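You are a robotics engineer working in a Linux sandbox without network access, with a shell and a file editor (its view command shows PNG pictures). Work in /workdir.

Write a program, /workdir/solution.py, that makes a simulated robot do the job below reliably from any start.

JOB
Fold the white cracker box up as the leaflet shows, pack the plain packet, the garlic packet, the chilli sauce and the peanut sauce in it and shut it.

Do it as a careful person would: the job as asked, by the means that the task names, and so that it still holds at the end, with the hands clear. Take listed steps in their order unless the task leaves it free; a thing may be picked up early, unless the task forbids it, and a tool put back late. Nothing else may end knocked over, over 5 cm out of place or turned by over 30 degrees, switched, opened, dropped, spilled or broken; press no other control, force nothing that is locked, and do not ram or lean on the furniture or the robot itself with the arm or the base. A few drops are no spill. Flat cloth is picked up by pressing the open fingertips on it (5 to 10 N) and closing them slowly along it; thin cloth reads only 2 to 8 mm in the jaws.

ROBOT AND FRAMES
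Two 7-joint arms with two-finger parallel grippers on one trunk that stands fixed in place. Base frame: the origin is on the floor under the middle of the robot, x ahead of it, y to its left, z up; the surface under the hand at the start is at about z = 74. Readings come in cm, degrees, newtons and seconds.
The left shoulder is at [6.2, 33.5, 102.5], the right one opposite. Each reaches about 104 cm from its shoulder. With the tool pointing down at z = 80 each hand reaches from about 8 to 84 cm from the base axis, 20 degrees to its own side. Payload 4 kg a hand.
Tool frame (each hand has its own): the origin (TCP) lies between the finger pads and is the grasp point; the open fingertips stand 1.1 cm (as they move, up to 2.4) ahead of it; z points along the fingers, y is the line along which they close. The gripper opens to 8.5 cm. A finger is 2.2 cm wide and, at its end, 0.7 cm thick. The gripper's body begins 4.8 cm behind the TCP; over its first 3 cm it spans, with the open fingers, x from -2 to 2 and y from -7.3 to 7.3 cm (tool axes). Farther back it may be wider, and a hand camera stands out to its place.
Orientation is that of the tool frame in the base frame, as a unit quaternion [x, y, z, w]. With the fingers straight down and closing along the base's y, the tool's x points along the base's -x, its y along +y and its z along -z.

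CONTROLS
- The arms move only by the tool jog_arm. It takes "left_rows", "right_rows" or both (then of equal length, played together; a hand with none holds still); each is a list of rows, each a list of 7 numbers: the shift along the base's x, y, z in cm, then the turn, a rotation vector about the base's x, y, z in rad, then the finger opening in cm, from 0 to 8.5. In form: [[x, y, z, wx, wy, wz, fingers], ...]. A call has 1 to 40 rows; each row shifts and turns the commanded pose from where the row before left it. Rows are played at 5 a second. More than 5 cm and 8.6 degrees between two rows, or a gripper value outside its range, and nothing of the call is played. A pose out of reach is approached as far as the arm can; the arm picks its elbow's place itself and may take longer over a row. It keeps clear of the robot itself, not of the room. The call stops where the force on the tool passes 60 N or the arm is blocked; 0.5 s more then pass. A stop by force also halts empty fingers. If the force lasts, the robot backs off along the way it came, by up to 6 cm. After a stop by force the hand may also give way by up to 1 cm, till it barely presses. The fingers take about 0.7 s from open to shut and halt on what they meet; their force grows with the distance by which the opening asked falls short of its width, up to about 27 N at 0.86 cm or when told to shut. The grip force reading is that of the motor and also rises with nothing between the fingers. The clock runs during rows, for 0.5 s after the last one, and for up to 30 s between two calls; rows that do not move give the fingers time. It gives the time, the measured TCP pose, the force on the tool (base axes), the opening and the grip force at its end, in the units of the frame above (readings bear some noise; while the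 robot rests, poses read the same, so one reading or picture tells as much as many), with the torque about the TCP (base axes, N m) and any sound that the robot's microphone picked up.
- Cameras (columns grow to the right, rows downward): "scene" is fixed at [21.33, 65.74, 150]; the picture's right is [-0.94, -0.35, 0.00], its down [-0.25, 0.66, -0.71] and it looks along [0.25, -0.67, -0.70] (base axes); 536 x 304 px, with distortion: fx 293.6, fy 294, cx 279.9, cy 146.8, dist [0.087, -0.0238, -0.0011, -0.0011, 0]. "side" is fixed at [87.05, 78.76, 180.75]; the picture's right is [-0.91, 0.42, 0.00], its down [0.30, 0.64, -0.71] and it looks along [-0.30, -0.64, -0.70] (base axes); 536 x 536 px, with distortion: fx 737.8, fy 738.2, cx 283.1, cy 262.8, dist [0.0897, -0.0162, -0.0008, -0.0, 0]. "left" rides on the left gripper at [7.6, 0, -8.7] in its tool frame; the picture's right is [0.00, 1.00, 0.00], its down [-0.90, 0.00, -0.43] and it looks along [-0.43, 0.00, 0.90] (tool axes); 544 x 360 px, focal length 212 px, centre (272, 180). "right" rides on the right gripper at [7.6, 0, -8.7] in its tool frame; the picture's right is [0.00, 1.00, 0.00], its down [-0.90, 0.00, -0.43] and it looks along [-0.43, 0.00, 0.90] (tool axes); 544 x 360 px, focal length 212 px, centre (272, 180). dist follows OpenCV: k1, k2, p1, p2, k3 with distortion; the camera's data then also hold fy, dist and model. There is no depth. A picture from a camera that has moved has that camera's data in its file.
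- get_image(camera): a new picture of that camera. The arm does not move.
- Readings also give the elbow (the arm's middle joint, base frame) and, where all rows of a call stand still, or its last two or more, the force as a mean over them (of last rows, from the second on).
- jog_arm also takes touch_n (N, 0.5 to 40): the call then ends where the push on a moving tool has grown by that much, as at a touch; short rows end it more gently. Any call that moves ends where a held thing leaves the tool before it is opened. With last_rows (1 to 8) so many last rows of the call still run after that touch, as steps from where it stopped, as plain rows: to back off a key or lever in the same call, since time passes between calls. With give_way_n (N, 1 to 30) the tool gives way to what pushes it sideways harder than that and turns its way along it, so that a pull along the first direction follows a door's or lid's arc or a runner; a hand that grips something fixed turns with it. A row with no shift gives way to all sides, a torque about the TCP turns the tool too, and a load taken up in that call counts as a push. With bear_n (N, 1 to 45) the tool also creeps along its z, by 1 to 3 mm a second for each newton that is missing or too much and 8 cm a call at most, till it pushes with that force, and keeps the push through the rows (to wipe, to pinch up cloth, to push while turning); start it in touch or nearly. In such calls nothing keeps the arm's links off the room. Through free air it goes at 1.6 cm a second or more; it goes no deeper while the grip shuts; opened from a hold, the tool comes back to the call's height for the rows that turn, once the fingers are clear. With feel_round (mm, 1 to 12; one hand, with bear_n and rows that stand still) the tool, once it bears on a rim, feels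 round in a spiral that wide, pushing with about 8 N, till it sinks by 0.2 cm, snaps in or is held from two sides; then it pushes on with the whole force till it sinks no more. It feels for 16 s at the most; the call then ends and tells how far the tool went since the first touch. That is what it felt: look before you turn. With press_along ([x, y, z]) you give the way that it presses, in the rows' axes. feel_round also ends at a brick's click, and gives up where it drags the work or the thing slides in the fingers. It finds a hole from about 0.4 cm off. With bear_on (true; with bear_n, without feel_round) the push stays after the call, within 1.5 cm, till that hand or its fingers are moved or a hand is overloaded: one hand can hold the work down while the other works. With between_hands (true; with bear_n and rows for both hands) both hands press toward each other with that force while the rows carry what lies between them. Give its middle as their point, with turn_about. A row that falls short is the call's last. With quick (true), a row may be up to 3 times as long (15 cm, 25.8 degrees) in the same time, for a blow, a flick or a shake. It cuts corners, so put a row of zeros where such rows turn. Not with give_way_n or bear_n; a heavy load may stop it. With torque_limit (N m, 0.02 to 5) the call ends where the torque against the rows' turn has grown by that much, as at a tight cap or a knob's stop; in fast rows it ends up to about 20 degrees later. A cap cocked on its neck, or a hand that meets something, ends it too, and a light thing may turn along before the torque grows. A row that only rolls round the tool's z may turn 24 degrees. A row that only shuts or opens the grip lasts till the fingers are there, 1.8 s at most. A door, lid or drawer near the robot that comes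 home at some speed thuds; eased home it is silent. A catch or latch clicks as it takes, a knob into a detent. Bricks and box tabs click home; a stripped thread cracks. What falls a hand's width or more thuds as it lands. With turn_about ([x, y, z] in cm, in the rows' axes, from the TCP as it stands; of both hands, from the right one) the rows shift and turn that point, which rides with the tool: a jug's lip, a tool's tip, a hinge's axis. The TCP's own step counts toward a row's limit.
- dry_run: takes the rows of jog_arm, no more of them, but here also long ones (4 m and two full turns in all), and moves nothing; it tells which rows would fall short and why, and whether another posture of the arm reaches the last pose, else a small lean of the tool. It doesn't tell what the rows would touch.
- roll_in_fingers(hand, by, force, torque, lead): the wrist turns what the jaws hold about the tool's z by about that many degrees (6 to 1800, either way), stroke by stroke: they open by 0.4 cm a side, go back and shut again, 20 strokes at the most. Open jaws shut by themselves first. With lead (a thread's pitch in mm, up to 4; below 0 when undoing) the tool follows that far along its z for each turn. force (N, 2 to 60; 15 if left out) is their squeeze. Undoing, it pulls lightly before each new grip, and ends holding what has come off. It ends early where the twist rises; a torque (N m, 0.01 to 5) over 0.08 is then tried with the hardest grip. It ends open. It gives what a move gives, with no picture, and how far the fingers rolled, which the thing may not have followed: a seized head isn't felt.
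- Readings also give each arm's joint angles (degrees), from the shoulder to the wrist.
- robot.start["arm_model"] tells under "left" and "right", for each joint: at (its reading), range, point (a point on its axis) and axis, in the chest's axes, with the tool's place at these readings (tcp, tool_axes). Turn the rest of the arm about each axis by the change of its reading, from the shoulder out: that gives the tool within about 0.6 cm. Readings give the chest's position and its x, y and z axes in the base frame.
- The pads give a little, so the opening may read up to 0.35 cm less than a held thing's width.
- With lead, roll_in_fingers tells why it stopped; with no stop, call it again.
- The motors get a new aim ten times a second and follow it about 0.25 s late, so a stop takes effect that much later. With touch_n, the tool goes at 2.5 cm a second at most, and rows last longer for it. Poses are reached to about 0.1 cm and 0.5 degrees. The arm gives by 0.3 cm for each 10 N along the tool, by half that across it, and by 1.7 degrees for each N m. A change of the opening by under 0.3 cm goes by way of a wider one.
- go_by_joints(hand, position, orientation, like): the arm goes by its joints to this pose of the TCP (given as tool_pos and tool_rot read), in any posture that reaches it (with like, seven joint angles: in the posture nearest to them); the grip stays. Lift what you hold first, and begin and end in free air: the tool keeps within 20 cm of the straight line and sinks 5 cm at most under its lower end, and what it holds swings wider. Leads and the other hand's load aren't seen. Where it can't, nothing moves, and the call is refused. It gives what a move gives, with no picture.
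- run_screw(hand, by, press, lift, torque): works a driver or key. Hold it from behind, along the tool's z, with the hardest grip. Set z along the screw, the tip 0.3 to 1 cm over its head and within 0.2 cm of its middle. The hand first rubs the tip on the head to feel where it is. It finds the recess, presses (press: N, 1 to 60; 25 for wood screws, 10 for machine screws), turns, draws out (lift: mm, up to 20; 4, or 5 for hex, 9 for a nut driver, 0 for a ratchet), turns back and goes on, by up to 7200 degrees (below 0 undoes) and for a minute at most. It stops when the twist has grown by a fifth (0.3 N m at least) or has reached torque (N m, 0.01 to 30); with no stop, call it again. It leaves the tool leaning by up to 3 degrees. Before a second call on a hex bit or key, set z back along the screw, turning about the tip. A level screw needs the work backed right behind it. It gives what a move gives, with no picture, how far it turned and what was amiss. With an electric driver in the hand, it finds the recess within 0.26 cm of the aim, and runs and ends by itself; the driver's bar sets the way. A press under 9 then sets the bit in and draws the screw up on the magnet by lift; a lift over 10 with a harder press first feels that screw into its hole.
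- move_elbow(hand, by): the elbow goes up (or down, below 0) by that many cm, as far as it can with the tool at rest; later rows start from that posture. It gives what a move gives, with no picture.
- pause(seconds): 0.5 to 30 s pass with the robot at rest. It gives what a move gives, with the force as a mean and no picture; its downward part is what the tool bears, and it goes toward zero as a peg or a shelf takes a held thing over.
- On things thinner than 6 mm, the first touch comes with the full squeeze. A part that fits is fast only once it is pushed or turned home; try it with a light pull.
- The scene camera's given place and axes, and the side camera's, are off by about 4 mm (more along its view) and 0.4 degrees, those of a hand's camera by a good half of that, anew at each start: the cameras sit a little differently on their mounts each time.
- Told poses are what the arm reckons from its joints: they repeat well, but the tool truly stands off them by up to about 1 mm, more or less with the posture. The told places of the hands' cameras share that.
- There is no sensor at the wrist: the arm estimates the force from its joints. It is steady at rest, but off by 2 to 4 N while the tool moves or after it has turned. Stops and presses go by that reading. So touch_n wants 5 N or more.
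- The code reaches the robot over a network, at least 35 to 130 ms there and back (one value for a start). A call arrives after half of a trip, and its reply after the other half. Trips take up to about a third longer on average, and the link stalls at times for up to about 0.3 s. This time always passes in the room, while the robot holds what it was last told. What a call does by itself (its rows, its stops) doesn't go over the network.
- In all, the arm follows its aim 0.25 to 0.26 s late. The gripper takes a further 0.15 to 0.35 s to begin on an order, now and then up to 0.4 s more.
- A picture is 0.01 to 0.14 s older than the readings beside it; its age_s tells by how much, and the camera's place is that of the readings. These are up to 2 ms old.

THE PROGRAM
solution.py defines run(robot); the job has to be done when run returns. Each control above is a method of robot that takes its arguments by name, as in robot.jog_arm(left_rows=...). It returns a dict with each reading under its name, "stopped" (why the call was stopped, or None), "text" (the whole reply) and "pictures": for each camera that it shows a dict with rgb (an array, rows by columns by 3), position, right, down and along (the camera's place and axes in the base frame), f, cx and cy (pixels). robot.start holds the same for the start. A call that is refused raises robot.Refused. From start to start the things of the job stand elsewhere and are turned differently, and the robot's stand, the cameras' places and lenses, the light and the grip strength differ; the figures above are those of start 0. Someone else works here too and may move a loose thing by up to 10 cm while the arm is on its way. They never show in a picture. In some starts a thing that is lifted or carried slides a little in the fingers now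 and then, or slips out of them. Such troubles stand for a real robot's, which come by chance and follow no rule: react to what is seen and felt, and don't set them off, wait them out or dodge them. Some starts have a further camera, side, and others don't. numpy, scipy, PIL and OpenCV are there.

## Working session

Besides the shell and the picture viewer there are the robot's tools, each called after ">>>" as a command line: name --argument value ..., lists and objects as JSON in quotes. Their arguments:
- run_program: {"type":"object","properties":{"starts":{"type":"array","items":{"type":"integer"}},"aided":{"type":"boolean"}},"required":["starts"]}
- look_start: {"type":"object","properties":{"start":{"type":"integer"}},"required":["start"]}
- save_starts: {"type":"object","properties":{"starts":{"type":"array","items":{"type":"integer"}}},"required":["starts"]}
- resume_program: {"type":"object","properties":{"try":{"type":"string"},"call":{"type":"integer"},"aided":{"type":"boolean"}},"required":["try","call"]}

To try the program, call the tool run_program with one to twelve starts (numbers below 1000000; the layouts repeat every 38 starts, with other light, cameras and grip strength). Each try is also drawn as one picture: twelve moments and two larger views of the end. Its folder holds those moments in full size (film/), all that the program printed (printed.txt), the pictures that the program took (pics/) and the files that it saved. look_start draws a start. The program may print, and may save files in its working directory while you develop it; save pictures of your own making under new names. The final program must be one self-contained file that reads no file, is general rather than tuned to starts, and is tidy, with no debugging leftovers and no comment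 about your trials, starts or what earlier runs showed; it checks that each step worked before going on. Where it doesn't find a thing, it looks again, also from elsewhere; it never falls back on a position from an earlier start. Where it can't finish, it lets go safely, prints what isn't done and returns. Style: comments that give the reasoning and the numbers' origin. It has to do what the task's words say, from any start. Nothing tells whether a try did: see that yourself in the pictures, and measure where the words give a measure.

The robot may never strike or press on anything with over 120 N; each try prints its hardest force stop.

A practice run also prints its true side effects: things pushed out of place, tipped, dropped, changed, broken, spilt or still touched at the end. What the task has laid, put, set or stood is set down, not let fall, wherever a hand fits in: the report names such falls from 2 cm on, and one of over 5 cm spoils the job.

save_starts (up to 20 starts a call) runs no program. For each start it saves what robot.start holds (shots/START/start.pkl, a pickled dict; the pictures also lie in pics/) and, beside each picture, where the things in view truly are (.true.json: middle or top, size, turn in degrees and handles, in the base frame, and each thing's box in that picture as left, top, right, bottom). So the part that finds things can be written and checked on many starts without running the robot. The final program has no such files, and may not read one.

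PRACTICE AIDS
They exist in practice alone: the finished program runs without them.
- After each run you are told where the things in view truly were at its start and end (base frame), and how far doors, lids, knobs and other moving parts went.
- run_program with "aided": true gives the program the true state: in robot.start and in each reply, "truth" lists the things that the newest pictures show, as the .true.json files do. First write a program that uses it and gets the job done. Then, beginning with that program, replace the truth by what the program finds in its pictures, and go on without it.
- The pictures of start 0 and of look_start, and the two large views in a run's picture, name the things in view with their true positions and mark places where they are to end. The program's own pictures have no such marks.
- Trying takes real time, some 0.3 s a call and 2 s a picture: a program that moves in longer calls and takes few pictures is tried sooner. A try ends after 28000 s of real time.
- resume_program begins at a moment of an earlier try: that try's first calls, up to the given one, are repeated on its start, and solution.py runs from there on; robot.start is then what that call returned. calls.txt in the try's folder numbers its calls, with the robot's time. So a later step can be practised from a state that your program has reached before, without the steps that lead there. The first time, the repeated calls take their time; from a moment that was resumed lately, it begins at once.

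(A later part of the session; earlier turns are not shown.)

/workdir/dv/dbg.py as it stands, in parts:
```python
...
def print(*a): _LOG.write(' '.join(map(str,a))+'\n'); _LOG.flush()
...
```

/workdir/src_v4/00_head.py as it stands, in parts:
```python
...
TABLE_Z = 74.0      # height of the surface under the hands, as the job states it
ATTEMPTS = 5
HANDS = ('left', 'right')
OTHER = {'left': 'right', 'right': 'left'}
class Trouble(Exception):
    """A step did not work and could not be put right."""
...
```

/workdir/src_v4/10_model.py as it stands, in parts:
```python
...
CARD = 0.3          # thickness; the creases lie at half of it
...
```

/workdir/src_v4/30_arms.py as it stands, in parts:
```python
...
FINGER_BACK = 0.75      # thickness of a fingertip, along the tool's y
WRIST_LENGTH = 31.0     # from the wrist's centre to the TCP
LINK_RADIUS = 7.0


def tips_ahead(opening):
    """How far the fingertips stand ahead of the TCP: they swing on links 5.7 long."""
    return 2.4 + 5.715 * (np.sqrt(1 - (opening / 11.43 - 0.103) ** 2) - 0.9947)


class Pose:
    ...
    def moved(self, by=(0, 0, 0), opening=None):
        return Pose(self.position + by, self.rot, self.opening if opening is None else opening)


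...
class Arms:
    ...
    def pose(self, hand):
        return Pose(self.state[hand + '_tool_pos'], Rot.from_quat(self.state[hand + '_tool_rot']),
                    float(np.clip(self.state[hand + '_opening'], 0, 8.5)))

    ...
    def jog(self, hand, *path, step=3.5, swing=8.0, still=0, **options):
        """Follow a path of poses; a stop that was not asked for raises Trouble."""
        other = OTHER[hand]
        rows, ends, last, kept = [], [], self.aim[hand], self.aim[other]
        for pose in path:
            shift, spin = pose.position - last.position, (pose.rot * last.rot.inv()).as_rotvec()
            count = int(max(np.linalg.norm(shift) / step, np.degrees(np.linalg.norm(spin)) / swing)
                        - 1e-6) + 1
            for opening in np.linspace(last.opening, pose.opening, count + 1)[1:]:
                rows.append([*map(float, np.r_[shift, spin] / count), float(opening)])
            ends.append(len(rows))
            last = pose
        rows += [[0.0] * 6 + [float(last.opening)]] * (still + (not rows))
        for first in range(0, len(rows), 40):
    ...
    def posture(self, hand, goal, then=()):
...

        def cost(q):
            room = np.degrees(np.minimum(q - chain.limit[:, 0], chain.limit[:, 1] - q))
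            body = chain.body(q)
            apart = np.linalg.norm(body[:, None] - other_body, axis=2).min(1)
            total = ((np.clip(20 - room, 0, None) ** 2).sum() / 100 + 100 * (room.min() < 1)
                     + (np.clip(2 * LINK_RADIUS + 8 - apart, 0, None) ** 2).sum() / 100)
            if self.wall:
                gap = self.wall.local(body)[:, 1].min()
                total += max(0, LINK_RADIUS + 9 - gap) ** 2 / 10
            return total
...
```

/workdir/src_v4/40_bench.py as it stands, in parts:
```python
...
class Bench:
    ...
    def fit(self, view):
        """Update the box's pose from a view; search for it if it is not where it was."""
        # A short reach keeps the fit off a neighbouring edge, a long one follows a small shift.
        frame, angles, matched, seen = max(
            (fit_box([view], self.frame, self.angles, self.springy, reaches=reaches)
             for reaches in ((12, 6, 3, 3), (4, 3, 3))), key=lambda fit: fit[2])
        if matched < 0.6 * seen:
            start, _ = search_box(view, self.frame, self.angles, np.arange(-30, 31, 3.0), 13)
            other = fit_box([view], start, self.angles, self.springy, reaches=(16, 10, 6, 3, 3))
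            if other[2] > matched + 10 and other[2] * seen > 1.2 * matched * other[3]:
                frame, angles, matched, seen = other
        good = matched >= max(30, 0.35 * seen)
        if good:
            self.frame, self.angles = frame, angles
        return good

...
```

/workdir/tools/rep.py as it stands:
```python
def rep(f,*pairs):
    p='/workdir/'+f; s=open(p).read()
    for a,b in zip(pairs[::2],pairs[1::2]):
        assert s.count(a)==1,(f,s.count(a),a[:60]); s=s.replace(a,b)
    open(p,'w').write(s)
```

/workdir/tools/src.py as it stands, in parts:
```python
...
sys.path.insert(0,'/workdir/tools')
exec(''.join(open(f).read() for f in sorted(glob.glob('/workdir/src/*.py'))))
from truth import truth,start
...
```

```bash
cd /workdir && sed -n 1010,1480p solution.py
```

```text
    def survey(self):
        """Find the blank and the table, and set the hand cameras' mounts right."""
        arms = self.arms
        views = [arms.as_view(*item) for item in arms.robot.start['pictures'].items()]
        for _ in range(3):
            finds = [search_box(view, Frame(45, 0, 0), {}, np.arange(-90, 90, 3.0), 100)
                     for view in views]
            self.frame, score = max(finds, key=lambda found: found[1])
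            if score > 0.45:
                break
            for hand in HANDS:
                arms.jog(hand, arms.aim[hand].moved((2, 5 * self.side(hand) + 3, 4)))
            views = [arms.view(camera) for camera in arms.robot.start['pictures']]
        else:
            raise Trouble('the blank is not to be seen')
        self.map_table(views)
        square = Frame(*self.frame.origin[:2], self.table.frame.yaw)
        self.remote = arms.chain['right'].stretch(self.at((0, 0, 0), upright(EX))) > 82
        if self.remote:
            self.packer = 'left'
        else:
            # The right hand starts close to the wall, where a change of posture would swing it.
            self.station('left', (-3, 22, 30), upright(-EX), 8.5, frame=square)
            arms.jog('right', Pose((42, -20, TABLE_Z + 30), arms.aim['right'].rot, 8.5))
        # Seen with the camera on two different sides, a mount's error and the blank's pose
        # can be told apart.
        views = []
        from_afar = [self.leaning('right', 30, (0, 0, 0))]
        for hand, y, rots in (('left', 8, map(upright, (-EY, -EX))),
                              ('right', -3, from_afar if self.remote else map(upright, (-EY, EX)))):
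            for rot in rots:
                self.station(hand, (-1, y, 29), rot, 8.5, frame=square)
                views.append(arms.view(hand))
            if hand == 'left':
                self.map_table(views)
                lid = self.table.frame.local(self.frame.world(EY * FLAP_Y))
                self.station(hand, (19, lid[1], 29), upright(-EX), 8.5, frame=self.table.frame)
                racks = arms.view(hand)
        if not self.fit(views[-1]):
            self.look('right')
        # Were the blank moved meanwhile, the earlier views would not show it at its place.
        same = [view for view in views + [racks]
                if np.abs(fit_box([view], self.frame, {})[0].pose - self.frame.pose).max() < 1.2]
        self.frame = fit_box(same, self.frame, {}, calibrate=True)[0]
        self.table.add(racks, self.frame, over_racks=True)
        self.map_table(views[2:] + [arms.view('scene')])
        self.map_table(self.seek(PACKETS + CUPS))

    def map_table(self, views):
        for view in views:
            self.table.add(view, self.frame)
        self.table.find_borders(self.frame)
        self.arms.wall = self.table.frame

    def goods_in(self, view, around, span, base=0.0):
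        return find_goods(view, self.table.colour[view.hand], around, span, base)

    def seek(self, names):
        """Look over the table's right part from one place after another till all are seen."""
        hand, views, missing = self.packer, [], set(names)
        # The camera looks 25 back at the fingers; with these leaning ahead it sees farther out.
        for x, y, lean in ((22, 22, 10), (38, 22, 24), (14, 22, 0), (34, 42, 24), (16, 50, 10)):
            self.station(hand, (x, y, 29), turn(-EY, lean) * upright(EX), 8.5,
                         frame=self.table.frame)
            views.append(self.arms.view(hand))
            found = self.goods_in(views[-1], self.arms.pose(hand).position, 34)
            self.goods.update((name, found[name]) for name in missing & set(found))
            missing -= set(found)
            if not missing:
                break
        return views

    def hold(self, hand, x, y, against=(0, 0, 0)):
        """Pin the card with one fingertip and look with the other hand.

        Friction is about 0.3 on either face, so it takes 42 N, braced against the push, to bear
        the 21 N that lift an edge.
        """
        side = self.side(hand)
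        for _ in range(3):
            rot = self.leaning(hand, 30, (x, y, 1))
            self.release()
            if np.linalg.norm(self.tip(hand) - (x, y, 3)) > 5:
                self.station(hand, (x - 1, y + 9 * side, 18), rot,
                             then=[self.at((x, y, 1), rot)])
                self.look(hand)
            self.pin(hand, 42 * DOWN + 9.5 * np.asarray(against),
                     self.at((x, y + 2 * side, 5.5), rot), self.at((x, y, 1.25), rot))
            self.look(OTHER[hand])
            if np.linalg.norm(self.tip(hand) - (x, y, 0.85)) < 2:
                return
        raise Trouble('the box does not stay under the holding finger')

    def pin(self, hand, push, *path):
        """Go down a path that ends 0.4 above the card, and lean on it by the arm's own spring.
        Unlike a regulated push, that also holds sideways."""
        arms, push = self.arms, self.frame.rot.apply(push)
        arms.jog(hand, *path, still=2)
        self.holding, idle = hand, arms.force(hand)
        shift = 0.4 * DOWN + 0.6 * push / STIFFNESS
        for _ in range(5):
            arms.jog(hand, arms.aim[hand].moved(shift), step=0.4, still=2)
            borne = idle - arms.force(hand)
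            # A stretched arm is so soft that it has to make do with a share of the force.
            spare = MOST_GIVE - np.linalg.norm(arms.pose(hand).position - arms.aim[hand].position)
            share = min(1, (borne[2] - spare * STIFFNESS[2]) / push[2])
            lack = share * push - borne
            shift = lack / STIFFNESS
            if np.linalg.norm(lack) < 2.5:
                break
        if abs(lack[2]) > 8 or share < 0.5:
            raise Trouble('the box could not be held down')

    def release(self):
        if self.holding:
            self.arms.jog(self.holding, self.arms.aim[self.holding].moved(UP * 5))
            self.holding = None

    def back_off(self):
        """After a mishap: set down what is carried, let go and lift both hands clear."""
        arms = self.arms
        for hand in sorted(HANDS, key=lambda hand: hand == self.holding):
            try:
                if hand == self.holding:
                    self.release()
                arms.sync(hand)
                if hand == self.packer and arms.carrying and arms.holds(hand):
                    arms.jog(hand, arms.aim[hand].moved(DOWN * (self.tip(hand)[2] - 1)),
                             step=0.5, touch_n=6)
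                arms.carrying = False
                if arms.holds(hand):
                    arms.jog(hand, arms.aim[hand].moved(
                        opening=min(8.5, arms.pose(hand).opening + 1.2)), still=3)
                rise = 16 - self.tip(hand)[2]
                if rise > 0:
                    back = arms.aim[hand].moved(arms.aim[hand].rot.apply(DOWN) * min(rise, 4))
                    arms.jog(hand, back, back.moved(UP * max(0, rise - 4)))
                arms.sync(hand)
            except Trouble:
                pass    # the other hand is still to be freed
        self.holding = None

    def best_place(self, spots, reaches, borne, heading, from_wall=0.0):
        """The pose for the box, at about a heading, that leaves room at the spots (x, y, room)
        where fingers will go, has the wrists' places (hand, x, y) neither too far from the
        shoulder nor too near, and keeps the points `borne` (x, y) on the table."""
        room = self.table.room([outline(*item) for item in self.goods.items()])
        table = self.table.frame
        rim = self.frame.local(rim_points(card_faces(self.frame, self.angles))[0, ::3])
        spots, (hands, *targets) = np.array(spots, float), zip(*reaches)
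        shoulders = np.array([self.arms.chain[hand].shoulder[:2] for hand in hands])
        shifts = np.stack(np.meshgrid(*[np.arange(-16, 16.1)] * 2), -1).reshape(-1, 1, 2)

        def places(points, yaw, share=1.0):
            rot = turn(UP, self.frame.yaw + share * (yaw - self.frame.yaw)).as_matrix()[:2, :2]
            return self.frame.origin[:2] + share * shifts + points[:, :2] @ rot.T

        def on_table(points):
            return (points - table.origin[:2]) @ table.rot.as_matrix()[:2, :2]

        def lack(have, want):
            return (np.clip(want - have, 0, None) ** 2).sum(1)
        best, least = None, np.inf
        for yaw in [self.frame.yaw, *(heading + np.arange(-20, 21, 4))]:
            support = on_table(places(np.array(borne), yaw))[..., 0]
            shares = np.linspace(0, 1, max(4, int(abs(yaw - self.frame.yaw) / 12)))[1:]
            reach = np.linalg.norm(places(np.array(targets).T, yaw) - shoulders, axis=2)
            cost = (sum(lack(room(places(rim, yaw, share)).min(1)[:, None], 1.0) * 20
                        for share in shares)
                    + 2 * lack(room(places(spots, yaw)), spots[:, 2]) + 2 * lack(support, 1.5)
                    + lack(-reach, -64) / 15 + 5 * lack(-reach, -70)
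                    + lack(reach, 33) / 10 + 5 * lack(reach, 28)
                    + lack(on_table(places(np.zeros((1, 2)), yaw))[..., 1], from_wall) / 10
                    + ((yaw - heading) / 10) ** 2 + np.linalg.norm(shifts[:, 0], axis=1) / 10)
            if yaw == self.frame.yaw:
                cost[len(cost) // 2] -= 1.5     # staying saves a grip
            if cost.min() < least:
                best = Frame(*(self.frame.origin[:2] + shifts[cost.argmin(), 0]), yaw)
                least = cost.min()
        return best

    def drag(self, hand, spot, camera, goal):
        """Slide the box to a pose by one of its walls, or as near to it as it comes."""
        arms, rot = self.arms, upright(camera)
        lookout = vec(spot[0] / 2, spot[1] / 2, 22)
        for _ in range(3):
            if (np.abs(goal.pose - self.frame.pose) < (1.5, 1.5, 3)).all():
                return
            self.release()
            self.park(OTHER[hand])
            self.station(hand, lookout, rot, then=[self.at(spot, rot, frame=f)
                                                   for f in (self.frame, goal)])
            self.look(hand)
            arms.jog(hand, self.at(spot + UP * 6, rot, 3.5), self.at(spot, rot, 3.5))
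            arms.jog(hand, self.at(spot, rot), still=3)
            way = [Frame(*pose) for pose in np.linspace(self.frame.pose, goal.pose, 6)[1:]]
            try:
                arms.jog(hand, *(self.at(spot + UP * 0.1, rot, frame=f) for f in way),
                         step=1.2, swing=3)
            except Trouble:
                pass    # the look below tells how far the box came
            self.frame = goal
            arms.jog(hand, arms.aim[hand].moved(opening=3.5), still=3)
            arms.jog(hand, arms.aim[hand].moved(UP * 7), self.at(lookout, rot))
            self.look(hand)


# ---------------------------------------------------------------------------------------
# Folding, in the leaflet's order.
# ---------------------------------------------------------------------------------------

SPRING_BACK = 0.6   # a crease comes to rest at this share of the angle it was held at for 5 s
BENT_BACK = -42.0   # rest angle of an ear that met the floor while its side was folded over
NEAR_EDGE = (-9.6, -8), (-9.6, 8), (-8, 26)     # of the box's floor and lid


class Folder(Bench):
    """Whatever is to stand up is first folded far over, and then left to spring back."""

    def lift_edge(self, hand, crease, outward, length, rot, force):
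        """Raise a flat panel: a fingertip pushes on its edge, so that it stands up like a strut."""
        arms, start = self.arms, crease + outward * (length + FINGER_HALF + 0.7)
        arms.jog(hand, self.at(start + UP * 9, rot), self.at(start + UP * 0.6, rot))
        arms.jog(hand, self.at(start - UP * 0.05, rot), step=0.4)
        self.press(hand, force + self.attempt, -outward, still=5)
        foot = self.tip(hand) - outward * length
        arc = [foot + length * (outward * c + UP * s)
               for c, s in map(cs, range(3, 43, 3))]
        self.press(hand, force + self.attempt, -outward, *(self.at(point, rot) for point in arc))
        self.leave(hand, outward * 4.2 + UP)

    def fold_over(self, hand, crease, outward, length, rot, to, radius, force):
        """Go under a raised panel, push it over and keep it there, by a force if one is given."""
        arms = self.arms

        def against_edge(angle):
            c, s = cs(angle)
            return (crease + outward * (length * c + CARD / 2 * s + FINGER_HALF)
                    + UP * np.interp(angle, (40, 88), (0.6, radius)))

        def on_back(angle):
            c, s = cs(angle)
            return (crease + outward * (radius * c + CARD / 2 * s + FINGER_HALF)
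                    + UP * (radius * s + CARD / 2 * (1 - c)))
        first = against_edge(0) + outward * 0.4
        path = [first + UP * min(8, self.tip(hand)[2] - first[2]), first,
                *map(against_edge, np.arange(25, 91, 9)), *map(on_back, np.linspace(100, to, 8))]
        arms.jog(hand, *(self.at(point, rot) for point in path))
        if force:
            c, s = cs(to)
            self.press(hand, force, UP * c - outward * s, still=28)
        else:
            arms.wait(6)
        self.leave(hand, UP * 2.5 + outward * 0.6)
        arms.jog(hand, self.at(self.tip(hand) + UP * 2 + outward * 1.5, rot),
                 self.at(crease + outward * 2 + UP * 7, rot))

    def stand_up(self, name, hand, hold_at, lift_y, fold_y, length, lift, to, radius, force):
        """Fold a side, a wing or the flap with one hand, while the other one holds."""
        crease, outward = PANELS[name][1:3]
        rot, side = upright(-np.abs(outward)), self.side(hand)
        lift_at, fold_at = crease + EY * lift_y, crease + EY * fold_y
        lookout = vec(lift_at[0] / 4, side * max(side * hold_at[1] + 8, side * lift_at[1] - 3), 20)
        self.release()
        self.station(hand, lookout, rot, then=[self.at(lift_at + outward * 7, rot),
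                                               self.at(fold_at - outward * 3, rot)])
        self.hold(OTHER[hand], *hold_at, outward)
        if self.attempt:
            self.look(hand, name)
        if self.angles.get(name, 0) < 25:
            self.lift_edge(hand, lift_at, outward, length, rot, lift)
        self.fold_over(hand, fold_at, outward, length, rot, to, radius, force)
        ears = [other for other in PANELS if PANELS[other][0] == name]
        expected = {name: SPRING_BACK * to, **dict.fromkeys(ears, BENT_BACK)}
        self.angles.update(expected)
        self.station(hand, lookout, rot)
        self.look(hand, name)
        if self.angles[name] < 0.72 * expected[name]:
            self.angles.update(dict.fromkeys(ears, 0.0))
            raise Trouble('the panel does not stand up')

    def fold_side(self, first):
        """Whichever side can be folded where the blank lies comes first."""
        s = FAR if first == self.remote else NEAR
        x = -7 if first and self.remote else 0
        self.stand_up(('side', s), 'left', (x, -2), lift_y=0, fold_y=4, length=SIDE_LEN, lift=21,
                      to=160, radius=3.8, force=25)

    def fold_wing(self, s):
        hold_y, lift_y, fold_y = (26.5, 22.5, 17.5) if self.remote else (15, 19, 24.5)
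        self.stand_up(('wing', s), 'left', (0, hold_y), lift_y, fold_y, length=WING_LEN, lift=21,
                      to=167, radius=3.2, force=12)
        # Seen from above, a change of this angle looks just like a shift of the box.
        self.angles['wing', s] = SPRING_BACK * 167
        self.springy.remove(('wing', s))

    def fold_flap(self):
        """The flap must rest a little short of square: its spring is what keeps the lid shut."""
        self.stand_up('flap', self.aft, (0, 14.5), lift_y=0, fold_y=0, length=FLAP_LEN, lift=23,
                      to=146, radius=3.2, force=None)

    def turn_remote(self, by, spots, reaches, borne):
        """Turn a remote box, by its far side, to a heading off that of the right arm."""
        x, y, _ = self.frame.origin - self.arms.chain['right'].shoulder
        goal = self.best_place(spots, reaches + [('left', SIDE_X, 3)], borne,
                               np.degrees(np.arctan2(y, x)) + by)
        self.drag('left', vec(SIDE_X, 3, 2), -EY, goal)

    def place_for_walls(self):
        """The first side is the handle to bring the other one and the ears within easy reach."""
        if self.remote:
            spots = [(-16.5, 0, 3), (-16.5, 4, 3), (-16.3, 10, 2.2), (16.3, 10, 2.2)]
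            reaches = [('left', x, y) for x, y, _ in spots] + [('right', -3, -19)]
            return self.turn_remote(-95, spots, reaches, [(-9.6, -3), (9.6, -3)])
        spots = [(16.5, 0, 3), (16.5, 4, 3), (0, -20.5, 2.5), (21, -10, 1.5)]
        spots += [(s * 16.3, y, 2.2) for s in (NEAR, FAR) for y in (-10, 10)]
        reaches = [('left', 17, 0), ('left', 16.5, 10), ('left', -16.5, 10), ('left', 0, 19),
                   ('right', 16.5, -10), ('right', -16.5, -10), ('right', 0, -27)]
        goal = self.best_place(spots, reaches, NEAR_EDGE, self.table.frame.yaw, from_wall=51)
        self.drag('left', vec(-SIDE_X, 3, 2), -EY, goal)

    def place_for_front(self):
        """A remote box is turned with its lid to the right arm, and the hands change parts."""
        if self.remote:
            spots = [(-16.3, -10, 2.2), (16.3, -10, 2.2), (0, -20.5, 2.5), (0, -27, 0)]
            reaches = [('left', x, y) for x, y, _ in spots] + [('right', 0, 20)]
            self.turn_remote(75, spots, reaches, [(-9.6, 8), (9.6, 8)])
            self.fore, self.aft = 'left', 'right'

    def place_for_lid(self):
        """The box slides into the room that its front has left, away from the racks."""
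        spots = [(s * 15.5, y, 3) for s in (NEAR, FAR) for y in (19, 24.5)]
        spots += [(x, 39, 3) for x in (-7, 0, 7)] + [(0, -11, 2)]
        reaches = [('left', 16, 19), ('left', -16, 21)]
        if self.remote:
            return self.turn_remote(80, spots, reaches + [('right', 0, 31)], [(0, 27)])
        spots += [(s * 9, y, 3.5) for s in (NEAR, FAR) for y in (-8, 0)]
        goal = self.best_place(spots, reaches + [('left', -9, 34), ('right', 6, 4)], NEAR_EDGE,
                               self.table.frame.yaw, from_wall=44)
        self.drag('right', vec(0, -7.8, 2), EX, goal)

    def place_for_packing(self):
        """A remote box is turned back, with its front to the right arm."""
        if self.remote:
            self.fore, self.aft = 'right', 'left'
            spots = [(x, y, 3.5) for x in (-9, 0, 9) for y in (-11, 0, 21, 31)]
            reaches = [('left', -9, 21), ('left', -3, -3), ('left', 0, 34), ('right', 0, -14)]
            self.turn_remote(-70, spots, reaches, [(-4, -8.2), (4, -8.2)])

    def fold_ear(self, end, s):
        """Sweep an ear round its upright crease, 3.6 from it and low, where the side is stiff.

        The front ears go only so far that they still lie against the front wall afterwards.
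        """
        name = end + ' ear', s
        hand, to = (self.aft, 155) if end == 'back' else (self.fore, 145)
        arms, outward, endward = self.arms, EX * s, EY * self.side(hand)
        rot = upright(-EX * self.side(hand))
        crease = outward * SIDE_X + endward * EAR_Y
        lookout = endward * (9 - self.attempt) + outward * (3 + self.attempt) + UP * 20

        def on_back(angle):
            # The ear's tip would scrape on the card and catch in a slot in the floor, so the
            # finger rises all the while and, by friction, takes it up.
            c, s = cs(angle)
            along, inner = endward * c - outward * s, -endward * s - outward * c
            clear = CARD / 2 + np.abs(inner) @ (FINGER_HALF, 0.9, 0)
            height = np.interp(angle, (10, 112, 140), (0.8, 2.9, 1.3))
            return crease + 3.6 * along - clear * inner + height * UP
        if s == NEAR or self.attempt:
            self.release()
            self.station(hand, lookout, rot,
                         then=[self.at(endward * 10 + EX * x, rot) for x in (-16, 16)])
            self.hold(OTHER[hand], 0, -3 * self.side(hand))
        # Folding the side over has bent the ear outwards, so the finger starts far out.
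        first, last = crease + outward * 6.6 + endward * 2.2 + UP, on_back(to)
        arms.jog(hand, self.at(first + UP * 7.8, rot), self.at(first, rot))
        # A free ear pushes back with 2 to 5 N.
        if arms.jog(hand, *(self.at(on_back(angle), rot) for angle in np.linspace(-30, to, 12)),
                    touch_n=16):
            self.angles[name] = 45.0
            raise Trouble('the ear has caught on something')
        arms.wait(4.5)
        arms.jog(hand, self.at(last - outward * 1.5 + UP, rot),
                 self.at(last - outward * 2 + UP * 7.5, rot))
        self.angles[name] = SPRING_BACK * to
        self.station(hand, lookout, rot)
        if (ear_angle(self.look(hand), self.frame, self.angles, name) or 0) < 65:
            raise Trouble('the ear is not in')

    def lift_front(self, rot):
        """Lift the front by its edge, so that the outer one of its two top creases gives.

        That crease has to give first, or the inner wall would later come down on the ears. It
        bears only a little more than the inner one, and only while the push is light and flat:
        so the finger takes hold with 17 N, and its path lets that sink to 10 as the edge rises.
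        """
        arms, inward = self.arms, self.frame.rot.apply(EY)
        start = EY * (TABS_Y - FINGER_HALF - 0.7)
        arms.jog(self.fore, self.at(start + UP * 9, rot), self.at(start + UP * 0.6, rot))
        # The tip presses on the table: unless it is as low as the card's lower face, it rides off.
        arms.jog(self.fore, self.at(start - UP * 0.25, rot), step=0.4, still=2)
        idle, shift = arms.force(self.fore), 1.3
        for _ in range(3):
            arms.jog(self.fore, arms.aim[self.fore].moved(inward * shift), step=0.4, still=2)
            lack = 17 + (arms.force(self.fore) - idle) @ inward
            shift = min(lack / STIFFNESS[1], 1.0)
            if abs(lack) < 1.5:
                break
        foot = arms.aim[self.fore]
        path = (0, 1.2), (0.1, 2.2), (0.22, 3.2), (0.5, 4.2), (1.2, 4.9), (2, 5.2)
        arms.jog(self.fore, *(foot.moved(inward * y + UP * z) for y, z in path), step=0.35, still=5)

    def raise_front(self):
        """With the edge still on it, the finger slides under the front and takes it upright."""
        rot = upright(EY)

        def under(y, z, lean):
            return self.at((0, y, z), turn(EX, lean) * rot, offset=EX * FINGER_HALF)
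        self.station(self.fore, (0, -12, 20), upright(EX))
        self.hold(self.aft, 0, 3, -EY)
        self.station(self.fore, (0, -14, 18), rot, then=[under(-19, 1, 0), under(-15, 1, 20)])
        self.lift_front(rot)
        path = [under(-14.9, 4.2, 8), under(-14.4, 3.7, 18)]
        for angle in (38, 46, 54, 62, 70, 80, 90, 98):
            (c, s), radius = cs(angle), np.interp(angle, (40, 60), (7.2, 7.8))
            path.append(under(FRONT_Y - radius * c, CARD / 2 + radius * s,
                              np.interp(angle, (40, 90), (20, 0))))
        self.arms.jog(self.fore, *path, under(-12, 8.5, 0), under(-16, 10, 0))
        self.angles.update(front=38, top=20)
        self.station(self.fore, (0, -19, 19), upright(EX),
                     then=[self.finger(-17, 5), self.finger(-4, 5, 32), self.finger(-5, 1)])
        self.look(self.fore, 'front')
        if self.angles['front'] < 22:
            self.angles['top'] = 0
            raise Trouble('the front wall did not come up')

    def finger(self, y, z, lean=0.0, opening=0.0, back=0.0, x=0.0):
        """The hand across the front wall, with the inner finger's pad or back at a point."""
        return self.at((x, y, z), turn(EX, lean) * upright(EX), opening, -EY * (opening / 2 + back))

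    def tip_front(self):
        """Push the front upright and on, till the inner wall lies level under the fingertips."""
        finger = self.finger
        arc = [(FRONT_Y - 7.8 * c, CARD / 2 + 7.8 * s)
               for c, s in map(cs, (45, 55, 65, 75, 85, 95, 102))]
        self.arms.jog(self.fore, *(finger(y, z, back=FINGER_BACK) for y, z in (
            (-19, 11), (-17, 5.6), *arc, (-5.5, 7.6), (-4.5, 7.0), (-3.8, 6.3), (-3.5, 5.7))))
        # The inner finger stays on the inner wall. The other one has to be out beyond the front
        # wall, however late the gripper is, before the hand leans and takes it down.
        self.arms.jog(self.fore, *(finger(-4.2, 5.8, 0, gap / 2) for gap in range(1, 12)), still=3)
        self.arms.jog(self.fore, finger(-4.2, 5.7, 8, 5.6), finger(-4.1, 5.6, 16, 5.6),
                      finger(-4, 5.4, 24, 5.4))

    def catch_front(self):
        """A front that has sprung back is bent like a hook: the open hand goes round it."""
        def behind_wall(y, z, lean):
            return self.finger(*(vec(y, z) + 8.5 * vec(*cs(lean))), lean, 8.5)
        self.arms.jog(self.fore, behind_wall(-12.8, 11, 10), still=4)
        self.arms.jog(self.fore, behind_wall(-12.8, 2.2, 10), behind_wall(-8.5, 2.6, 10),
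                      behind_wall(-8.3, 3.4, 30), step=1.0)
        self.arms.jog(self.fore, self.finger(-3.6, 6.3, 32, 5.6), step=0.4, still=3)

    def roll_front(self):
        """Tip the inner wall down over the ears, between both pads."""
        def pinching(angle):
            (c, s), radius = cs(angle), np.interp(angle, (40, 90), (3.3, 2.9))
            inner = vec(-7.3 + radius * c + CARD / 2 * s, 4.9 - radius * s + CARD / 2 * c)
            span = inner - (-8.0, min(2.3, inner[1]))
            return self.finger(*inner, np.degrees(np.arctan2(span[1], span[0])), np.hypot(*span))
        self.arms.jog(self.fore, self.finger(-4, 5.1, 32, 5.1), still=1)
```

```bash
cd /workdir && sed -n 1480,1890p solution.py
```

```text
        self.arms.jog(self.fore, self.finger(-4, 5.1, 32, 5.1), still=1)
        for angles in ((8, 16, 24), (32, 40, 48), (56, 64, 72)):
            self.arms.jog(self.fore, *map(pinching, angles))

    def seat_front(self, x):
        """Only a pinch close to the floor brings the tabs over their slots; a push sinks them."""
        arms, finger, rot = self.arms, self.finger, upright(EX)
        # The call does not end at the wide point. To make up a small lack, the gripper would swing
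        # 1.3 wider there, and the inner wall could spring up between the pads like a strut.
        arms.jog(self.fore, *(finger(-5, z, 0, 3.3, x=x) for z in (1.8, 1.2, 0.7, 0.6, 0.55)),
                 finger(-6.2, 0.55, 0, 2.1, x=x), still=2)
        # The tabs scrape over the floor till the creases have crept; a pull upwards eases them.
        for y, z in zip([-7.7] * 5 + [-8, -8.3, -8.3], [0.5, 0.5, 0.6, 0.75] + [0.9] * 4):
            if 3.8 * CARD < arms.pose(self.fore).opening < 3.4:
                arms.jog(self.fore, finger(y, z, x=x), still=6)
        layers = arms.pose(self.fore).opening / CARD
        loose = min(layers * CARD + 2.2, 8.5)
        arms.jog(self.fore, arms.aim[self.fore].moved(opening=loose), still=3)
        arms.jog(self.fore, arms.aim[self.fore].moved(UP * 8.5))
        if layers < 2:
            self.angles.update(top=20, inner=0)
            raise Trouble('the fingers missed the inner wall')
        if layers > 5:
            raise Trouble('the inner wall has jammed')
        arms.jog(self.fore, self.at((x, -7.7, 8), rot), self.at((x, -7.7, 5.8), rot), still=3)
        self.press(self.fore, 30, DOWN, still=10)
        self.leave(self.fore, UP * 4)

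    def lock_front(self):
        """Roll the front wall over the ears till both its tabs have clicked into the floor."""
        arms = self.arms
        if self.attempt:
            self.station(self.fore, (0, -19, 19), upright(EX))
            self.hold(self.aft, 0, 3)
        else:
            arms.heard = ''
        if 'click' not in arms.heard:
            if self.angles.get('inner'):
                self.catch_front()
            else:
                self.tip_front()
            self.angles.update(front=50, top=56, inner=45)  # should it spring back
            self.roll_front()
            self.seat_front(0)
        if 'click' in arms.heard:
            self.angles.update(front=90.0, top=90.0, inner=90.0)
        for x in (-TAB_X, TAB_X):
            if arms.heard.count('click') == 1:
                arms.jog(self.fore, *(self.finger(-4.5, z, 0, 5, x=x) for z in (8, 3)))
                self.seat_front(x)
        if arms.heard.count('click') < 2:
            raise Trouble('the tabs did not click into their slots')
        locked = ['front', 'top', 'inner'] + [(name, s) for s in (NEAR, FAR)
                                              for name in ('side', 'front ear')]
        self.angles.update(dict.fromkeys(locked, 90.0))
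        self.springy -= set(locked)
        self.release()

    def raise_lid(self):
        """Bring the back wall up, with the lid, by the near wing; the front wall is held down."""
        arms, rot = self.arms, self.leaning('right', 28)

        def grip(angle, opening):
            # The pads keep the wing's inward lean. The wrist cannot follow the whole swing, so
            # the wing turns a little between them.
            along = turn(EX, angle) * turn(EY, 9) * turn(EX, -0.3 * angle - 24) * upright(-EY)
            return self.at((-8.75, *lid_point(angle, 0, 7.5, 2.9)), along, opening, DOWN)
        self.release()
        self.station('left', (-4, 24, 18), turn(EX, -24) * upright(-EY),
                     then=[grip(0, 0), grip(70, 0)])
        self.station('right', (2, -12, 18), rot)
        self.look('right')
        self.pin('right', 30 * DOWN,
                 self.at((3, -7.9, WALL_TOP + 0.4), rot, offset=EX * FINGER_HALF))
        self.look('left')
        first = self.angles.get('back', 0)
        arms.jog('left', grip(first, 2.5).moved(UP * 6), grip(first, 2.5))
        arms.jog('left', grip(first, 0), still=3)
        arms.jog('left', *(grip(angle, 0) for angle in np.linspace(first, 70, 13)[1:]))
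        arms.wait(5)
        arms.jog('left', grip(70, 2.5), still=3)
        arms.jog('left', arms.aim['left'].moved(arms.aim['left'].rot.apply(DOWN) * 5 + UP * 3))
        self.angles['back'] = 24     # where the wall, with the lid on it, comes to rest
        self.release()
        self.station('left', (-2, 16, 28), upright(-EY))
        self.look('left', 'back')
        if self.angles['back'] < 15:
            raise Trouble('the back wall did not come up')

    def shut(self):
        """The left fingers push the lid up from behind and then down from above."""
        arms, rot, guide = self.arms, self.leaning('left', 25), self.leaning('right', 8)
        back = self.angles['back']

        def pushing(angle):
            return self.at((0, *lid_point(angle, 0, 12.5, -CARD / 2)), rot,
                           offset=-EX * FINGER_HALF)

        def closing(angle):
            return self.at((0, *lid_point(90, angle, 10, -CARD / 2)), rot,
                           offset=EX * np.interp(angle, (60, 70), (-FINGER_HALF, FINGER_HALF)))
        self.station('left', (-2, 27, 26), rot, then=[pushing(30), closing(90)])
        self.station('right', (0, -10, 22), guide)
        self.look('right')
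        # The finger that holds the front wall down stands 0.6 proud of its inner face, twice
        # what the box's place may be off, so that the flap slides down it into the box.
        self.pin('right', 25 * DOWN,
                 self.at((0, -6.75, WALL_TOP + 0.65), guide, offset=-EX * FINGER_HALF))
        end = vec(0, *lid_point(back - 5, 0, FLAP_Y - LID_Y))
        arms.jog('left', self.at(end + (0, 3, 6), rot), self.at(end + (0, 2.5, -1.5), rot),
                 *map(pushing, np.linspace(back - 10, 90, 9)))
        for angles in ((8, 16, 24, 32, 40, 48, 56), (60, 64, 68, 72, 76, 80)):
            arms.jog('left', *map(closing, angles))
        self.holding = None
        self.leave('right', UP * 2.5 - EY * 0.5)
        self.leave('right', UP * 3 - EY * 6)
        arms.jog('left', *map(closing, (83, 86, 88, 90, 92)))
        self.press('left', 20, DOWN, still=5)
        arms.wait(8)
        # Only the flap's friction holds the lid: let go at once, it would fly up by some degrees.
        self.leave('left', UP * 3.4, step=0.2)
        self.angles.update(back=88, lid=92)
        self.springy -= {'back', 'flap'}
        self.park('left')
        # Only from the side does a gaping lid stand out against the table.
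        self.station('right', (-13, -4, 18), upright(-EY))
        arms.wait(5)
        self.look('right', 'lid')
        if self.angles['lid'] < 85:
            raise Trouble('the lid has sprung open')


# ---------------------------------------------------------------------------------------
# Packing.
# ---------------------------------------------------------------------------------------

# Two rows, with a finger's room between them, and clear of where wings and flap come down.
SLOTS = {PLAIN: (-2.7, 4.1), GARLIC: (-2.7, -2.6), CHILLI: (5.2, 3.5), PEANUT: (5.2, -2.7)}
GRIP_HEIGHT = 1.4   # of the fingertips above a thing's foot
WORLD = Frame(0, 0, 0)


def hand_balls(opening):
    """Balls (x, y, z, radius) that cover the hand, in tool axes from between the fingertips."""
    balls = [(7.6, 0, -11.5, 3), (0, 0, -16, 4.8), (0, 0, -24, 4.8), (0, 0, -32, 6)]
    finger = (0.3, -0.5, 0.6), (0.3, -1.7, 0.6), (0.7, -3, 1), (1.2, -5.5, 1.6)
    for s in (-1, 1):
        balls.append((0, s * 2.6, -10.5, 3.8))
        balls += [(x, s * (opening / 2 + out), z, radius)
                  for x in (-0.5, 0.5) for out, z, radius in finger]
    return np.array(balls)


class Grip(NamedTuple):
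    heading: float  # of the camera's side of the hand
    pitch: float    # lean about the closing line
    roll: float     # lean to the side
    along: float    # from the thing's middle towards the heading
    opening: float

    def rot(self):
        return turn(UP, self.heading) * turn(EX, self.roll) * turn(EY, self.pitch) * upright(EX)

    def point(self):
        """Where the fingertips are, from the middle of the thing's foot."""
        return vec(*self.along * vec(*cs(self.heading)), GRIP_HEIGHT)


class Packer(Folder):
    def within(self, pose):
        x, y, _ = self.frame.local((*pose[:2], 0))
        return abs(x) < SIDE_X and abs(y) < BACK_Y

    def inside(self, name):
        return self.within(self.goods[name])

    def foot(self, name):
        return vec(*self.goods[name][:2], CARD * self.inside(name))

    def in_slot(self, name):
        """Whether a thing lies in the box, close enough to its slot to hinder nothing."""
        if name not in self.goods:
            return False
        corners = self.frame.local(outline(name, self.goods[name]))
        off = self.frame.local((*self.goods[name][:2], 0))[:2] - SLOTS[name]
        return (np.abs(off).max() < 1.3 and np.abs(corners[:, 0]).max() < 8.6
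                and corners[:, 1].min() > -6.4)

    def plan_grip(self, name):
        """The grip that keeps the hand clear of everything round a thing, with the least lean.

        A lean about the closing line is kept till the thing is set down. A sideways lean is not:
        the pads tilt the thing to themselves.
        """
        arms, foot = self.arms, self.foot(name)
        middle, room = WORLD.world(foot), self.table.room(least=11)
        near = [rim_points(card_faces(self.frame, self.angles))[1]]
        for other in set(self.goods) - {name}:
            corners = outline(other, self.goods[other]) + UP * (GOODS_HEIGHT - 0.5)
            near += [np.linspace(a, b, 40 // len(corners), endpoint=False)
                     for a, b in zip(corners, np.roll(corners, 1, 0))]
        near = cKDTree(np.concatenate(near))
        headings = self.goods[name][2] + vec(0, 180) if name in PACKETS else range(0, 360, 15)
        options = []
        for choice in product(headings, (0, -10, 10, -20, 20, -30, 30), (0, -8, 8, -16, 16),
                              (0, -1.6, 1.6, -3.2, 3.2) if name in PACKETS else [0], (7.0, 6.0)):
            grip = Grip(*choice)
            point, balls = middle + grip.point(), hand_balls(grip.opening)
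            centres = point + grip.rot().apply(balls[:, :3])
            gaps = np.array([near.query(centres)[0] - 0.4,
                             self.table.frame.local(centres)[:, 1] - 1.5,
                             # The leaflet leans back, and so leaves more room higher up.
                             room(centres) + 0.5 * (centres[:, 2] - TABLE_Z)]) - balls[:, 3]
            stretch = arms.chain[self.packer].stretch(Pose(point, grip.rot()))
            options.append((12 * (np.minimum(gaps, 0) ** 2).sum() + max(0, stretch - 69) ** 2
                            + (grip.pitch / 16) ** 2 + (grip.roll / 9) ** 2
                            + (grip.along / 3) ** 2 + 7 - grip.opening, grip))
        best, least = None, np.inf
        for cost, grip in sorted(options)[:60]:
            for way in (0, 180):
                twist = abs(wrap(self.frame.yaw + way - grip.heading))
                if cost < least and twist < 140:
                    down = grip._replace(heading=way, roll=0)
                    # Towards the near side, the back ear stands in the finger's way.
                    total = cost + twist / 90 + (name == PLAIN) * max(0, -down.point()[0])
                    total += arms.posture(self.packer, self.gripping(foot, grip),
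                                          [self.in_box(name, down)])[0]
                    if total < least:
                        best, least = (grip, down), total
        if best is None:
            raise Trouble(f'the {name} is out of reach')
        return best

    def gripping(self, foot, grip, opening=8.5, back=0.0):
        """The hand round a thing whose foot is given in the base frame, or so far back from it."""
        return self.at(foot + grip.point(), grip.rot(), opening, UP * back, WORLD)

    def in_box(self, name, down, opening=5.0):
        return self.at(vec(*SLOTS[name], CARD) + down.point(), down.rot(), opening)

    def notice(self, name):
        """Update where the goods round one of them are, from higher up if it is not seen."""
        arms, base = self.arms, self.foot(name)[2]
        home = arms.aim[self.packer]
        for shift in ((0, 0, 0), (-3, 3, 5)):
            if any(shift):
                arms.jog(self.packer, home.moved(shift))
            found = self.goods_in(arms.view(self.packer), self.goods[name], 14, base)
            if any(shift):
                arms.jog(self.packer, home)
            self.goods.update((other, pose) for other, pose in found.items()
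                              if other == name or not self.inside(other))
            if name in found:
                return
        del self.goods[name]
        raise Trouble(f'the {name} is not where it was')

    def approach(self, name):
        """Bring the hand over a thing, with a last look from close by. Should it or a neighbour
        have been moved, the grip is planned anew. Gives the grips to take it and to set it down."""
        for _ in range(3):
            known, (grip, down) = dict(self.goods), self.plan_grip(name)
            self.station(self.packer, self.foot(name) + UP * 17, grip.rot(), 8.5, frame=WORLD,
                         then=[self.gripping(self.foot(name), grip), self.in_box(name, down)])
            for close in (False, True):
                self.notice(name)
                changes = {other: np.abs(wrap(pose - known.get(other, pose + 9), 180))
                           for other, pose in self.goods.items()}
                if any((change > (1.5, 1.5, 12)).any() for change in changes.values()):
                    break
                twist = wrap(self.goods[name][2] - known[name][2], 180)
                aligned = grip._replace(heading=grip.heading + twist)
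                if close:
                    return aligned, down
                self.arms.jog(self.packer, self.gripping(self.foot(name), aligned, back=6.6))
        raise Trouble(f'the things round the {name} do not lie still')

    def pick(self, name, grip):
        arms, foot = self.arms, self.foot(name)
        arms.jog(self.packer, self.gripping(foot, grip, grip.opening, back=4.5), still=2)
        width = 2 * (PACKET_HALF[1] if name in PACKETS else CUP_RADIUS)
        grasp = self.gripping(foot, grip, width)
        if arms.jog(self.packer, grasp.moved(opening=grip.opening), step=0.5, touch_n=10):
            raise Trouble(f'a finger met something beside the {name}')
        arms.jog(self.packer, grasp.moved(opening=width - 0.9), still=5)
        if abs(arms.pose(self.packer).opening - width) > 0.65:
            raise Trouble(f'the {name} is not between the fingers')
        arms.carrying = True

    def carry(self, name, down):
        """Bring the thing over its slot, no higher than it takes to pass goods and walls."""
        arms, start = self.arms, self.arms.aim[self.packer]
        end = self.in_box(name, down, arms.pose(self.packer).opening)
        spin, path = (end.rot * start.rot.inv()).as_rotvec(), []
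        for share in np.linspace(0, 1, 14):
            position = start.position + share * (end.position - start.position)
            outside = np.maximum(np.abs(self.frame.local(position)[:2]) - (10, 8.5), 0)
            lift = np.interp(np.linalg.norm(outside), (7, 10), (6.4, 4.6))
            rot = Rot.from_rotvec(spin * np.clip((share - 0.25) / 0.6, 0, 1)) * start.rot
            path.append(Pose(position + UP * lift, rot, start.opening))
        arms.jog(self.packer, *path, step=2.5, swing=6)
        return end.moved(opening=start.opening)

    def set_down(self, name, down):
        arms, end = self.arms, self.carry(name, down)
        if not arms.holds(self.packer):
            raise Trouble(f'the {name} has slipped out')
        width = arms.pose(self.packer).opening
        arms.jog(self.packer, end, step=0.5, touch_n=6)
        if arms.pose(self.packer).position[2] > end.position[2] + 1.5:
            # It has met a wall or a neighbour: see whether the box is still where it was.
            arms.jog(self.packer, end.moved(UP * 7))
            self.fit(arms.view(self.packer))
            end = self.carry(name, down)
            arms.jog(self.packer, end, step=0.5, touch_n=8)
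        arms.carrying = False
        arms.jog(self.packer, arms.aim[self.packer].moved(opening=width + 0.9), still=4)
        self.leave(self.packer, self.frame.rot.inv().apply(end.rot.apply(DOWN)) * 7)

    def inspect(self, *awaited):
        """See which goods lie in the box, from up to three places, as lids glare from some."""
        expected = {*awaited, *filter(self.inside, self.goods)}
        missing = set(expected)
        rot = self.frame.rot.inv() * self.arms.aim[self.packer].rot
        camera = np.sign(rot.apply(EX)[0]) * EX
        for place in (vec(0, -1, 21), vec(0, 3, 19) - 7 * camera, vec(0, -6, 23) + 2 * camera):
            self.station(self.packer, place, upright(camera), 8.5)
            view = self.look(self.packer)
            found = self.goods_in(view, self.frame.origin, 10, CARD)
            found = {name: pose for name, pose in found.items()
                     if name in expected and self.within(pose)}
            self.goods.update(found)
            missing -= set(found)
            if not missing:
                break
        for name in missing:
            self.goods.pop(name, None)

    def pack(self, name):
        if self.packer == 'right' and self.tip('left')[1] < 25:
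            self.park('left', 28)
        if self.attempt or not any(map(self.inside, self.goods)):
            self.inspect(*{name} - set(self.goods))
        if name not in self.goods:
            self.seek([name])
        if name not in self.goods:
            raise Trouble(f'the {name} is not to be seen')
        if self.in_slot(name):
            return
        grip, down = self.approach(name)
        if not self.in_slot(name):      # seen from close by, it may lie well after all
            self.pick(name, grip)
            del self.goods[name]
            self.set_down(name, down)
            self.inspect(name)
        if not self.in_slot(name):
            raise Trouble(f'the {name} does not lie in its place')

    def check_goods(self):
        """The last look into the box has shown all four; one that was pushed is put back."""
        for name in SLOTS:
            if not self.in_slot(name):
                self.pack(name)


def steps(job):
    """(what it does, the method, its arguments), in the order of the leaflet and the job."""
    return [('find the blank', job.survey),
            ('fold the first side up', job.fold_side, True),
            ('slide the blank within reach', job.place_for_walls),
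            ('fold the second side up', job.fold_side, False),
            ('fold the near back ear in', job.fold_ear, 'back', NEAR),
            ('fold the far back ear in', job.fold_ear, 'back', FAR),
            ('bring the front within reach', job.place_for_front),
            ('fold the near front ear in', job.fold_ear, 'front', NEAR),
            ('fold the far front ear in', job.fold_ear, 'front', FAR),
            ('raise the front wall', job.raise_front),
            ('roll the front wall over and lock it', job.lock_front),
            ('make room for the lid', job.place_for_lid),
            ('fold the far wing up', job.fold_wing, FAR),
            ('fold the near wing up', job.fold_wing, NEAR),
            ('fold the flap up', job.fold_flap),
            ('bring the box within reach', job.place_for_packing),
            ('raise the back wall and the lid', job.raise_lid),
            *((f'pack the {name}', job.pack, name) for name in SLOTS),
            ('check the goods', job.check_goods),
            ('shut the lid', job.shut)]


def perform(job, todo):
    """Each step checks itself; one that fails is begun anew from a fresh look."""
    for index, (what, method, *arguments) in enumerate(todo):
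        for job.attempt in range(ATTEMPTS):
            try:
                method(*arguments)
                break
            except Trouble as trouble:
                print(f'Could not {what}: {trouble}.')
                job.back_off()
        else:
            print('Not done:', '; '.join(step[0] for step in todo[index:]) + '.')
            return
    print('The box is folded, packed and shut.')


def run(robot):
    job = Packer(robot)
    perform(job, steps(job))
```

```bash
cd /workdir && cat build && cat tools/rep.py && ls src && cat > /tmp/ed.py <<'EOF'
import sys
sys.path.insert(0,'tools')
from rep import rep
import glob
def where(old):
    fs=[f for f in sorted(glob.glob('src/*.py')) if old in open(f).read()]
    assert len(fs)==1,(old,fs)
    return fs[0]
def r(old,new):
    rep(where(old),old,new)
r('''WRIST_LENGTH = 31.0     # from the wrist's centre to the TCP
LINK_RADIUS = 7.0
''','''WRIST_LENGTH = 31.0     # from the wrist's centre to the TCP, by the arm's model
LINK_RADIUS = 7.0       # as the arm looks in pictures
''')
r('''    """How far the fingertips stand ahead of the TCP: they swing on links 5.7 long."""
''','''    """How far the fingertips stand ahead of the TCP.

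    They swing on links 5.7 long, between the job's 2.4 when shut and 1.1 when open.
    """
''')
r('''        """Follow a path of poses; a stop that was not asked for raises Trouble."""
''','''        """Follow a path of poses; a stop that was not asked for raises Trouble.

        `step` and `swing` are the most that a row does; the robot allows 5 and 8.6.
        """
''')
r('''        def cost(q):
            room =''','''        def cost(q):
            # Margins for what rows add later: 20 at the joints, 8 between the arms, 9 at the wall.
            room =''')
r('''        self.remote = arms.chain['right']''','''        # Leaning by 30 gains about 15 of reach over the easy 68.
        self.remote = arms.chain['right']''')
r('''        good = matched >= max(30, 0.35 * seen)
''','''        # The other hand and its shadow may hide much of the rim; 30 samples are 20 of its length.
        good = matched >= max(30, 0.35 * seen)
''')
r('''# Folding, in the leaflet's order.
''','''# Folding, in the leaflet's order. Fingertip paths follow from the panels' measures above
# and the finger's size; forces lie a little over those that the creases are felt to bear.
''')
r('''        layers = arms.pose(self.fore).opening / CARD
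''','''        # Front wall and inner wall, with the ears' room between them, are 3 to 4 cards thick.
        layers = arms.pose(self.fore).opening / CARD
''')
r('''        if self.angles['lid'] < 85:
''','''        if self.angles['lid'] < 85:     # a gap of over 1.5 at the front
''')
r('''        arms.jog(self.packer, grasp.moved(opening=width - 0.9), still=5)
''','''        # Asking for 0.9 less than the width gives the full grip; the pads give up to 0.35.
        arms.jog(self.packer, grasp.moved(opening=width - 0.9), still=5)
''')
r('''            lift = np.interp(np.linalg.norm(outside), (7, 10), (6.4, 4.6))
''','''            # 1.2 over the goods, and 1.3 over the walls from where a packet's end may meet them.
            lift = np.interp(np.linalg.norm(outside), (7, 10), (6.4, 4.6))
''')
r('''            except Trouble as trouble:
                print(f'Could not {what}: {trouble}.')
''','''            # A picture that shows nothing of use leaves a fit without data, hence the others.
            except (Trouble, ValueError, LookupError, cv2.error) as trouble:
                print(f'Could not {what}: {trouble}.')
''')
r('''ATTEMPTS = 5
''','''ATTEMPTS = 5        # at any one step
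''')
EOF
python3 /tmp/ed.py; tail -c 60 src/26_goods.py | od -c | tail -3; tail -c 30 src/24_table.py | od -c | tail -3; head -c 30 src/30_arms.py | od -c | head -2;  head -c 30 src/26_goods.py | od -c | head -2
```

```text
#!/bin/bash
cd /workdir; if [ $# = 0 ]; then cat src/*.py > solution.py; else cat src/*.py dv/dbg.py "${@/#/dv/}" dv/zz.py > solution.py; fi; python3 -m py_compile solution.py
def rep(f,*pairs):
    p='/workdir/'+f; s=open(p).read()
    for a,b in zip(pairs[::2],pairs[1::2]):
        assert s.count(a)==1,(f,s.count(a),a[:60]); s=s.replace(a,b)
    open(p,'w').write(s)
00_head.py
10_model.py
20_vision.py
24_table.py
26_goods.py
30_arms.py
40_bench.py
50_fold.py
60_pack.py
90_run.py
0000040   m   e   ]       =       p   o   s   e  \n                   r
0000060   e   t   u   r   n       f   o   u   n   d  \n
0000074
0000000   [   .   .   .   ,       1   ]   ]  \n                        
0000020           r   e   t   u   r   n       r   o   o   m  \n
0000036
0000000   #       -   -   -   -   -   -   -   -   -   -   -   -   -   -
0000020   -   -   -   -   -   -   -   -   -   -   -   -   -   -
0000000  \n  \n   #       -   -   -   -   -   -   -   -   -   -   -   -
0000020   -   -   -   -   -   -   -   -   -   -   -   -   -   -
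```

```bash
cd /workdir && sed -i '1i\\n' src/30_arms.py && ./build && sed -n 655,670p solution.py && awk 'length>100' solution.py | wc -l && grep -n "open(\|truth\|imwrite\|pickle\|import " solution.py && python3 - <<'EOF'
import ast,re
s=open('/workdir/solution.py').read(); t=ast.parse(s)
names=[n.name for n in ast.walk(t) if isinstance(n,(ast.FunctionDef,ast.ClassDef))]
names+=[x.id for n in t.body if isinstance(n,ast.Assign) for tg in n.targets for x in ast.walk(tg) if isinstance(x,ast.Name)]
print([n for n in set(names) if len(re.findall(r'\b'+n+r'\b',s))<2])
EOF
export OMP_NUM_THREADS=1 OPENBLAS_NUM_THREADS=1; ./build all.py; timeout 500 python3 tools/kmock.py 2 2>&1 | tail -3; ./build; md5sum solution.py; cp solution.py final_a.py
```

```text
    return found


# ---------------------------------------------------------------------------------------
# Moving.
# ---------------------------------------------------------------------------------------

FINGER_HALF = 1.1       # half the width of a finger, along the tool's x
FINGER_BACK = 0.75      # thickness of a fingertip, along the tool's y
WRIST_LENGTH = 31.0     # from the wrist's centre to the TCP, by the arm's model
LINK_RADIUS = 7.0       # as the arm looks in pictures


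def tips_ahead(opening):
    """How far the fingertips stand ahead of the TCP.

0
7:import re
8:from itertools import product
9:from typing import NamedTuple
11:import cv2
12:import numpy as np
13:from scipy.optimize import least_squares
14:from scipy.spatial import cKDTree
15:from scipy.spatial.transform import Rotation as Rot
['run']
2 t598 c277 apart2.1@50 wall7.7@137 lim13@12r[78,32,92,97,-32,85,-162] miss0@332 end-49.5@0 | 59,6,-6 -> 51,3,0 ; 51,3,0 -> 51,-4,0 ['Could not roll the front wall over and lock it: the fingers missed the inner wall.']
c8a6cbe9ba9c4d27df1328a3938d5ec8  solution.py
```

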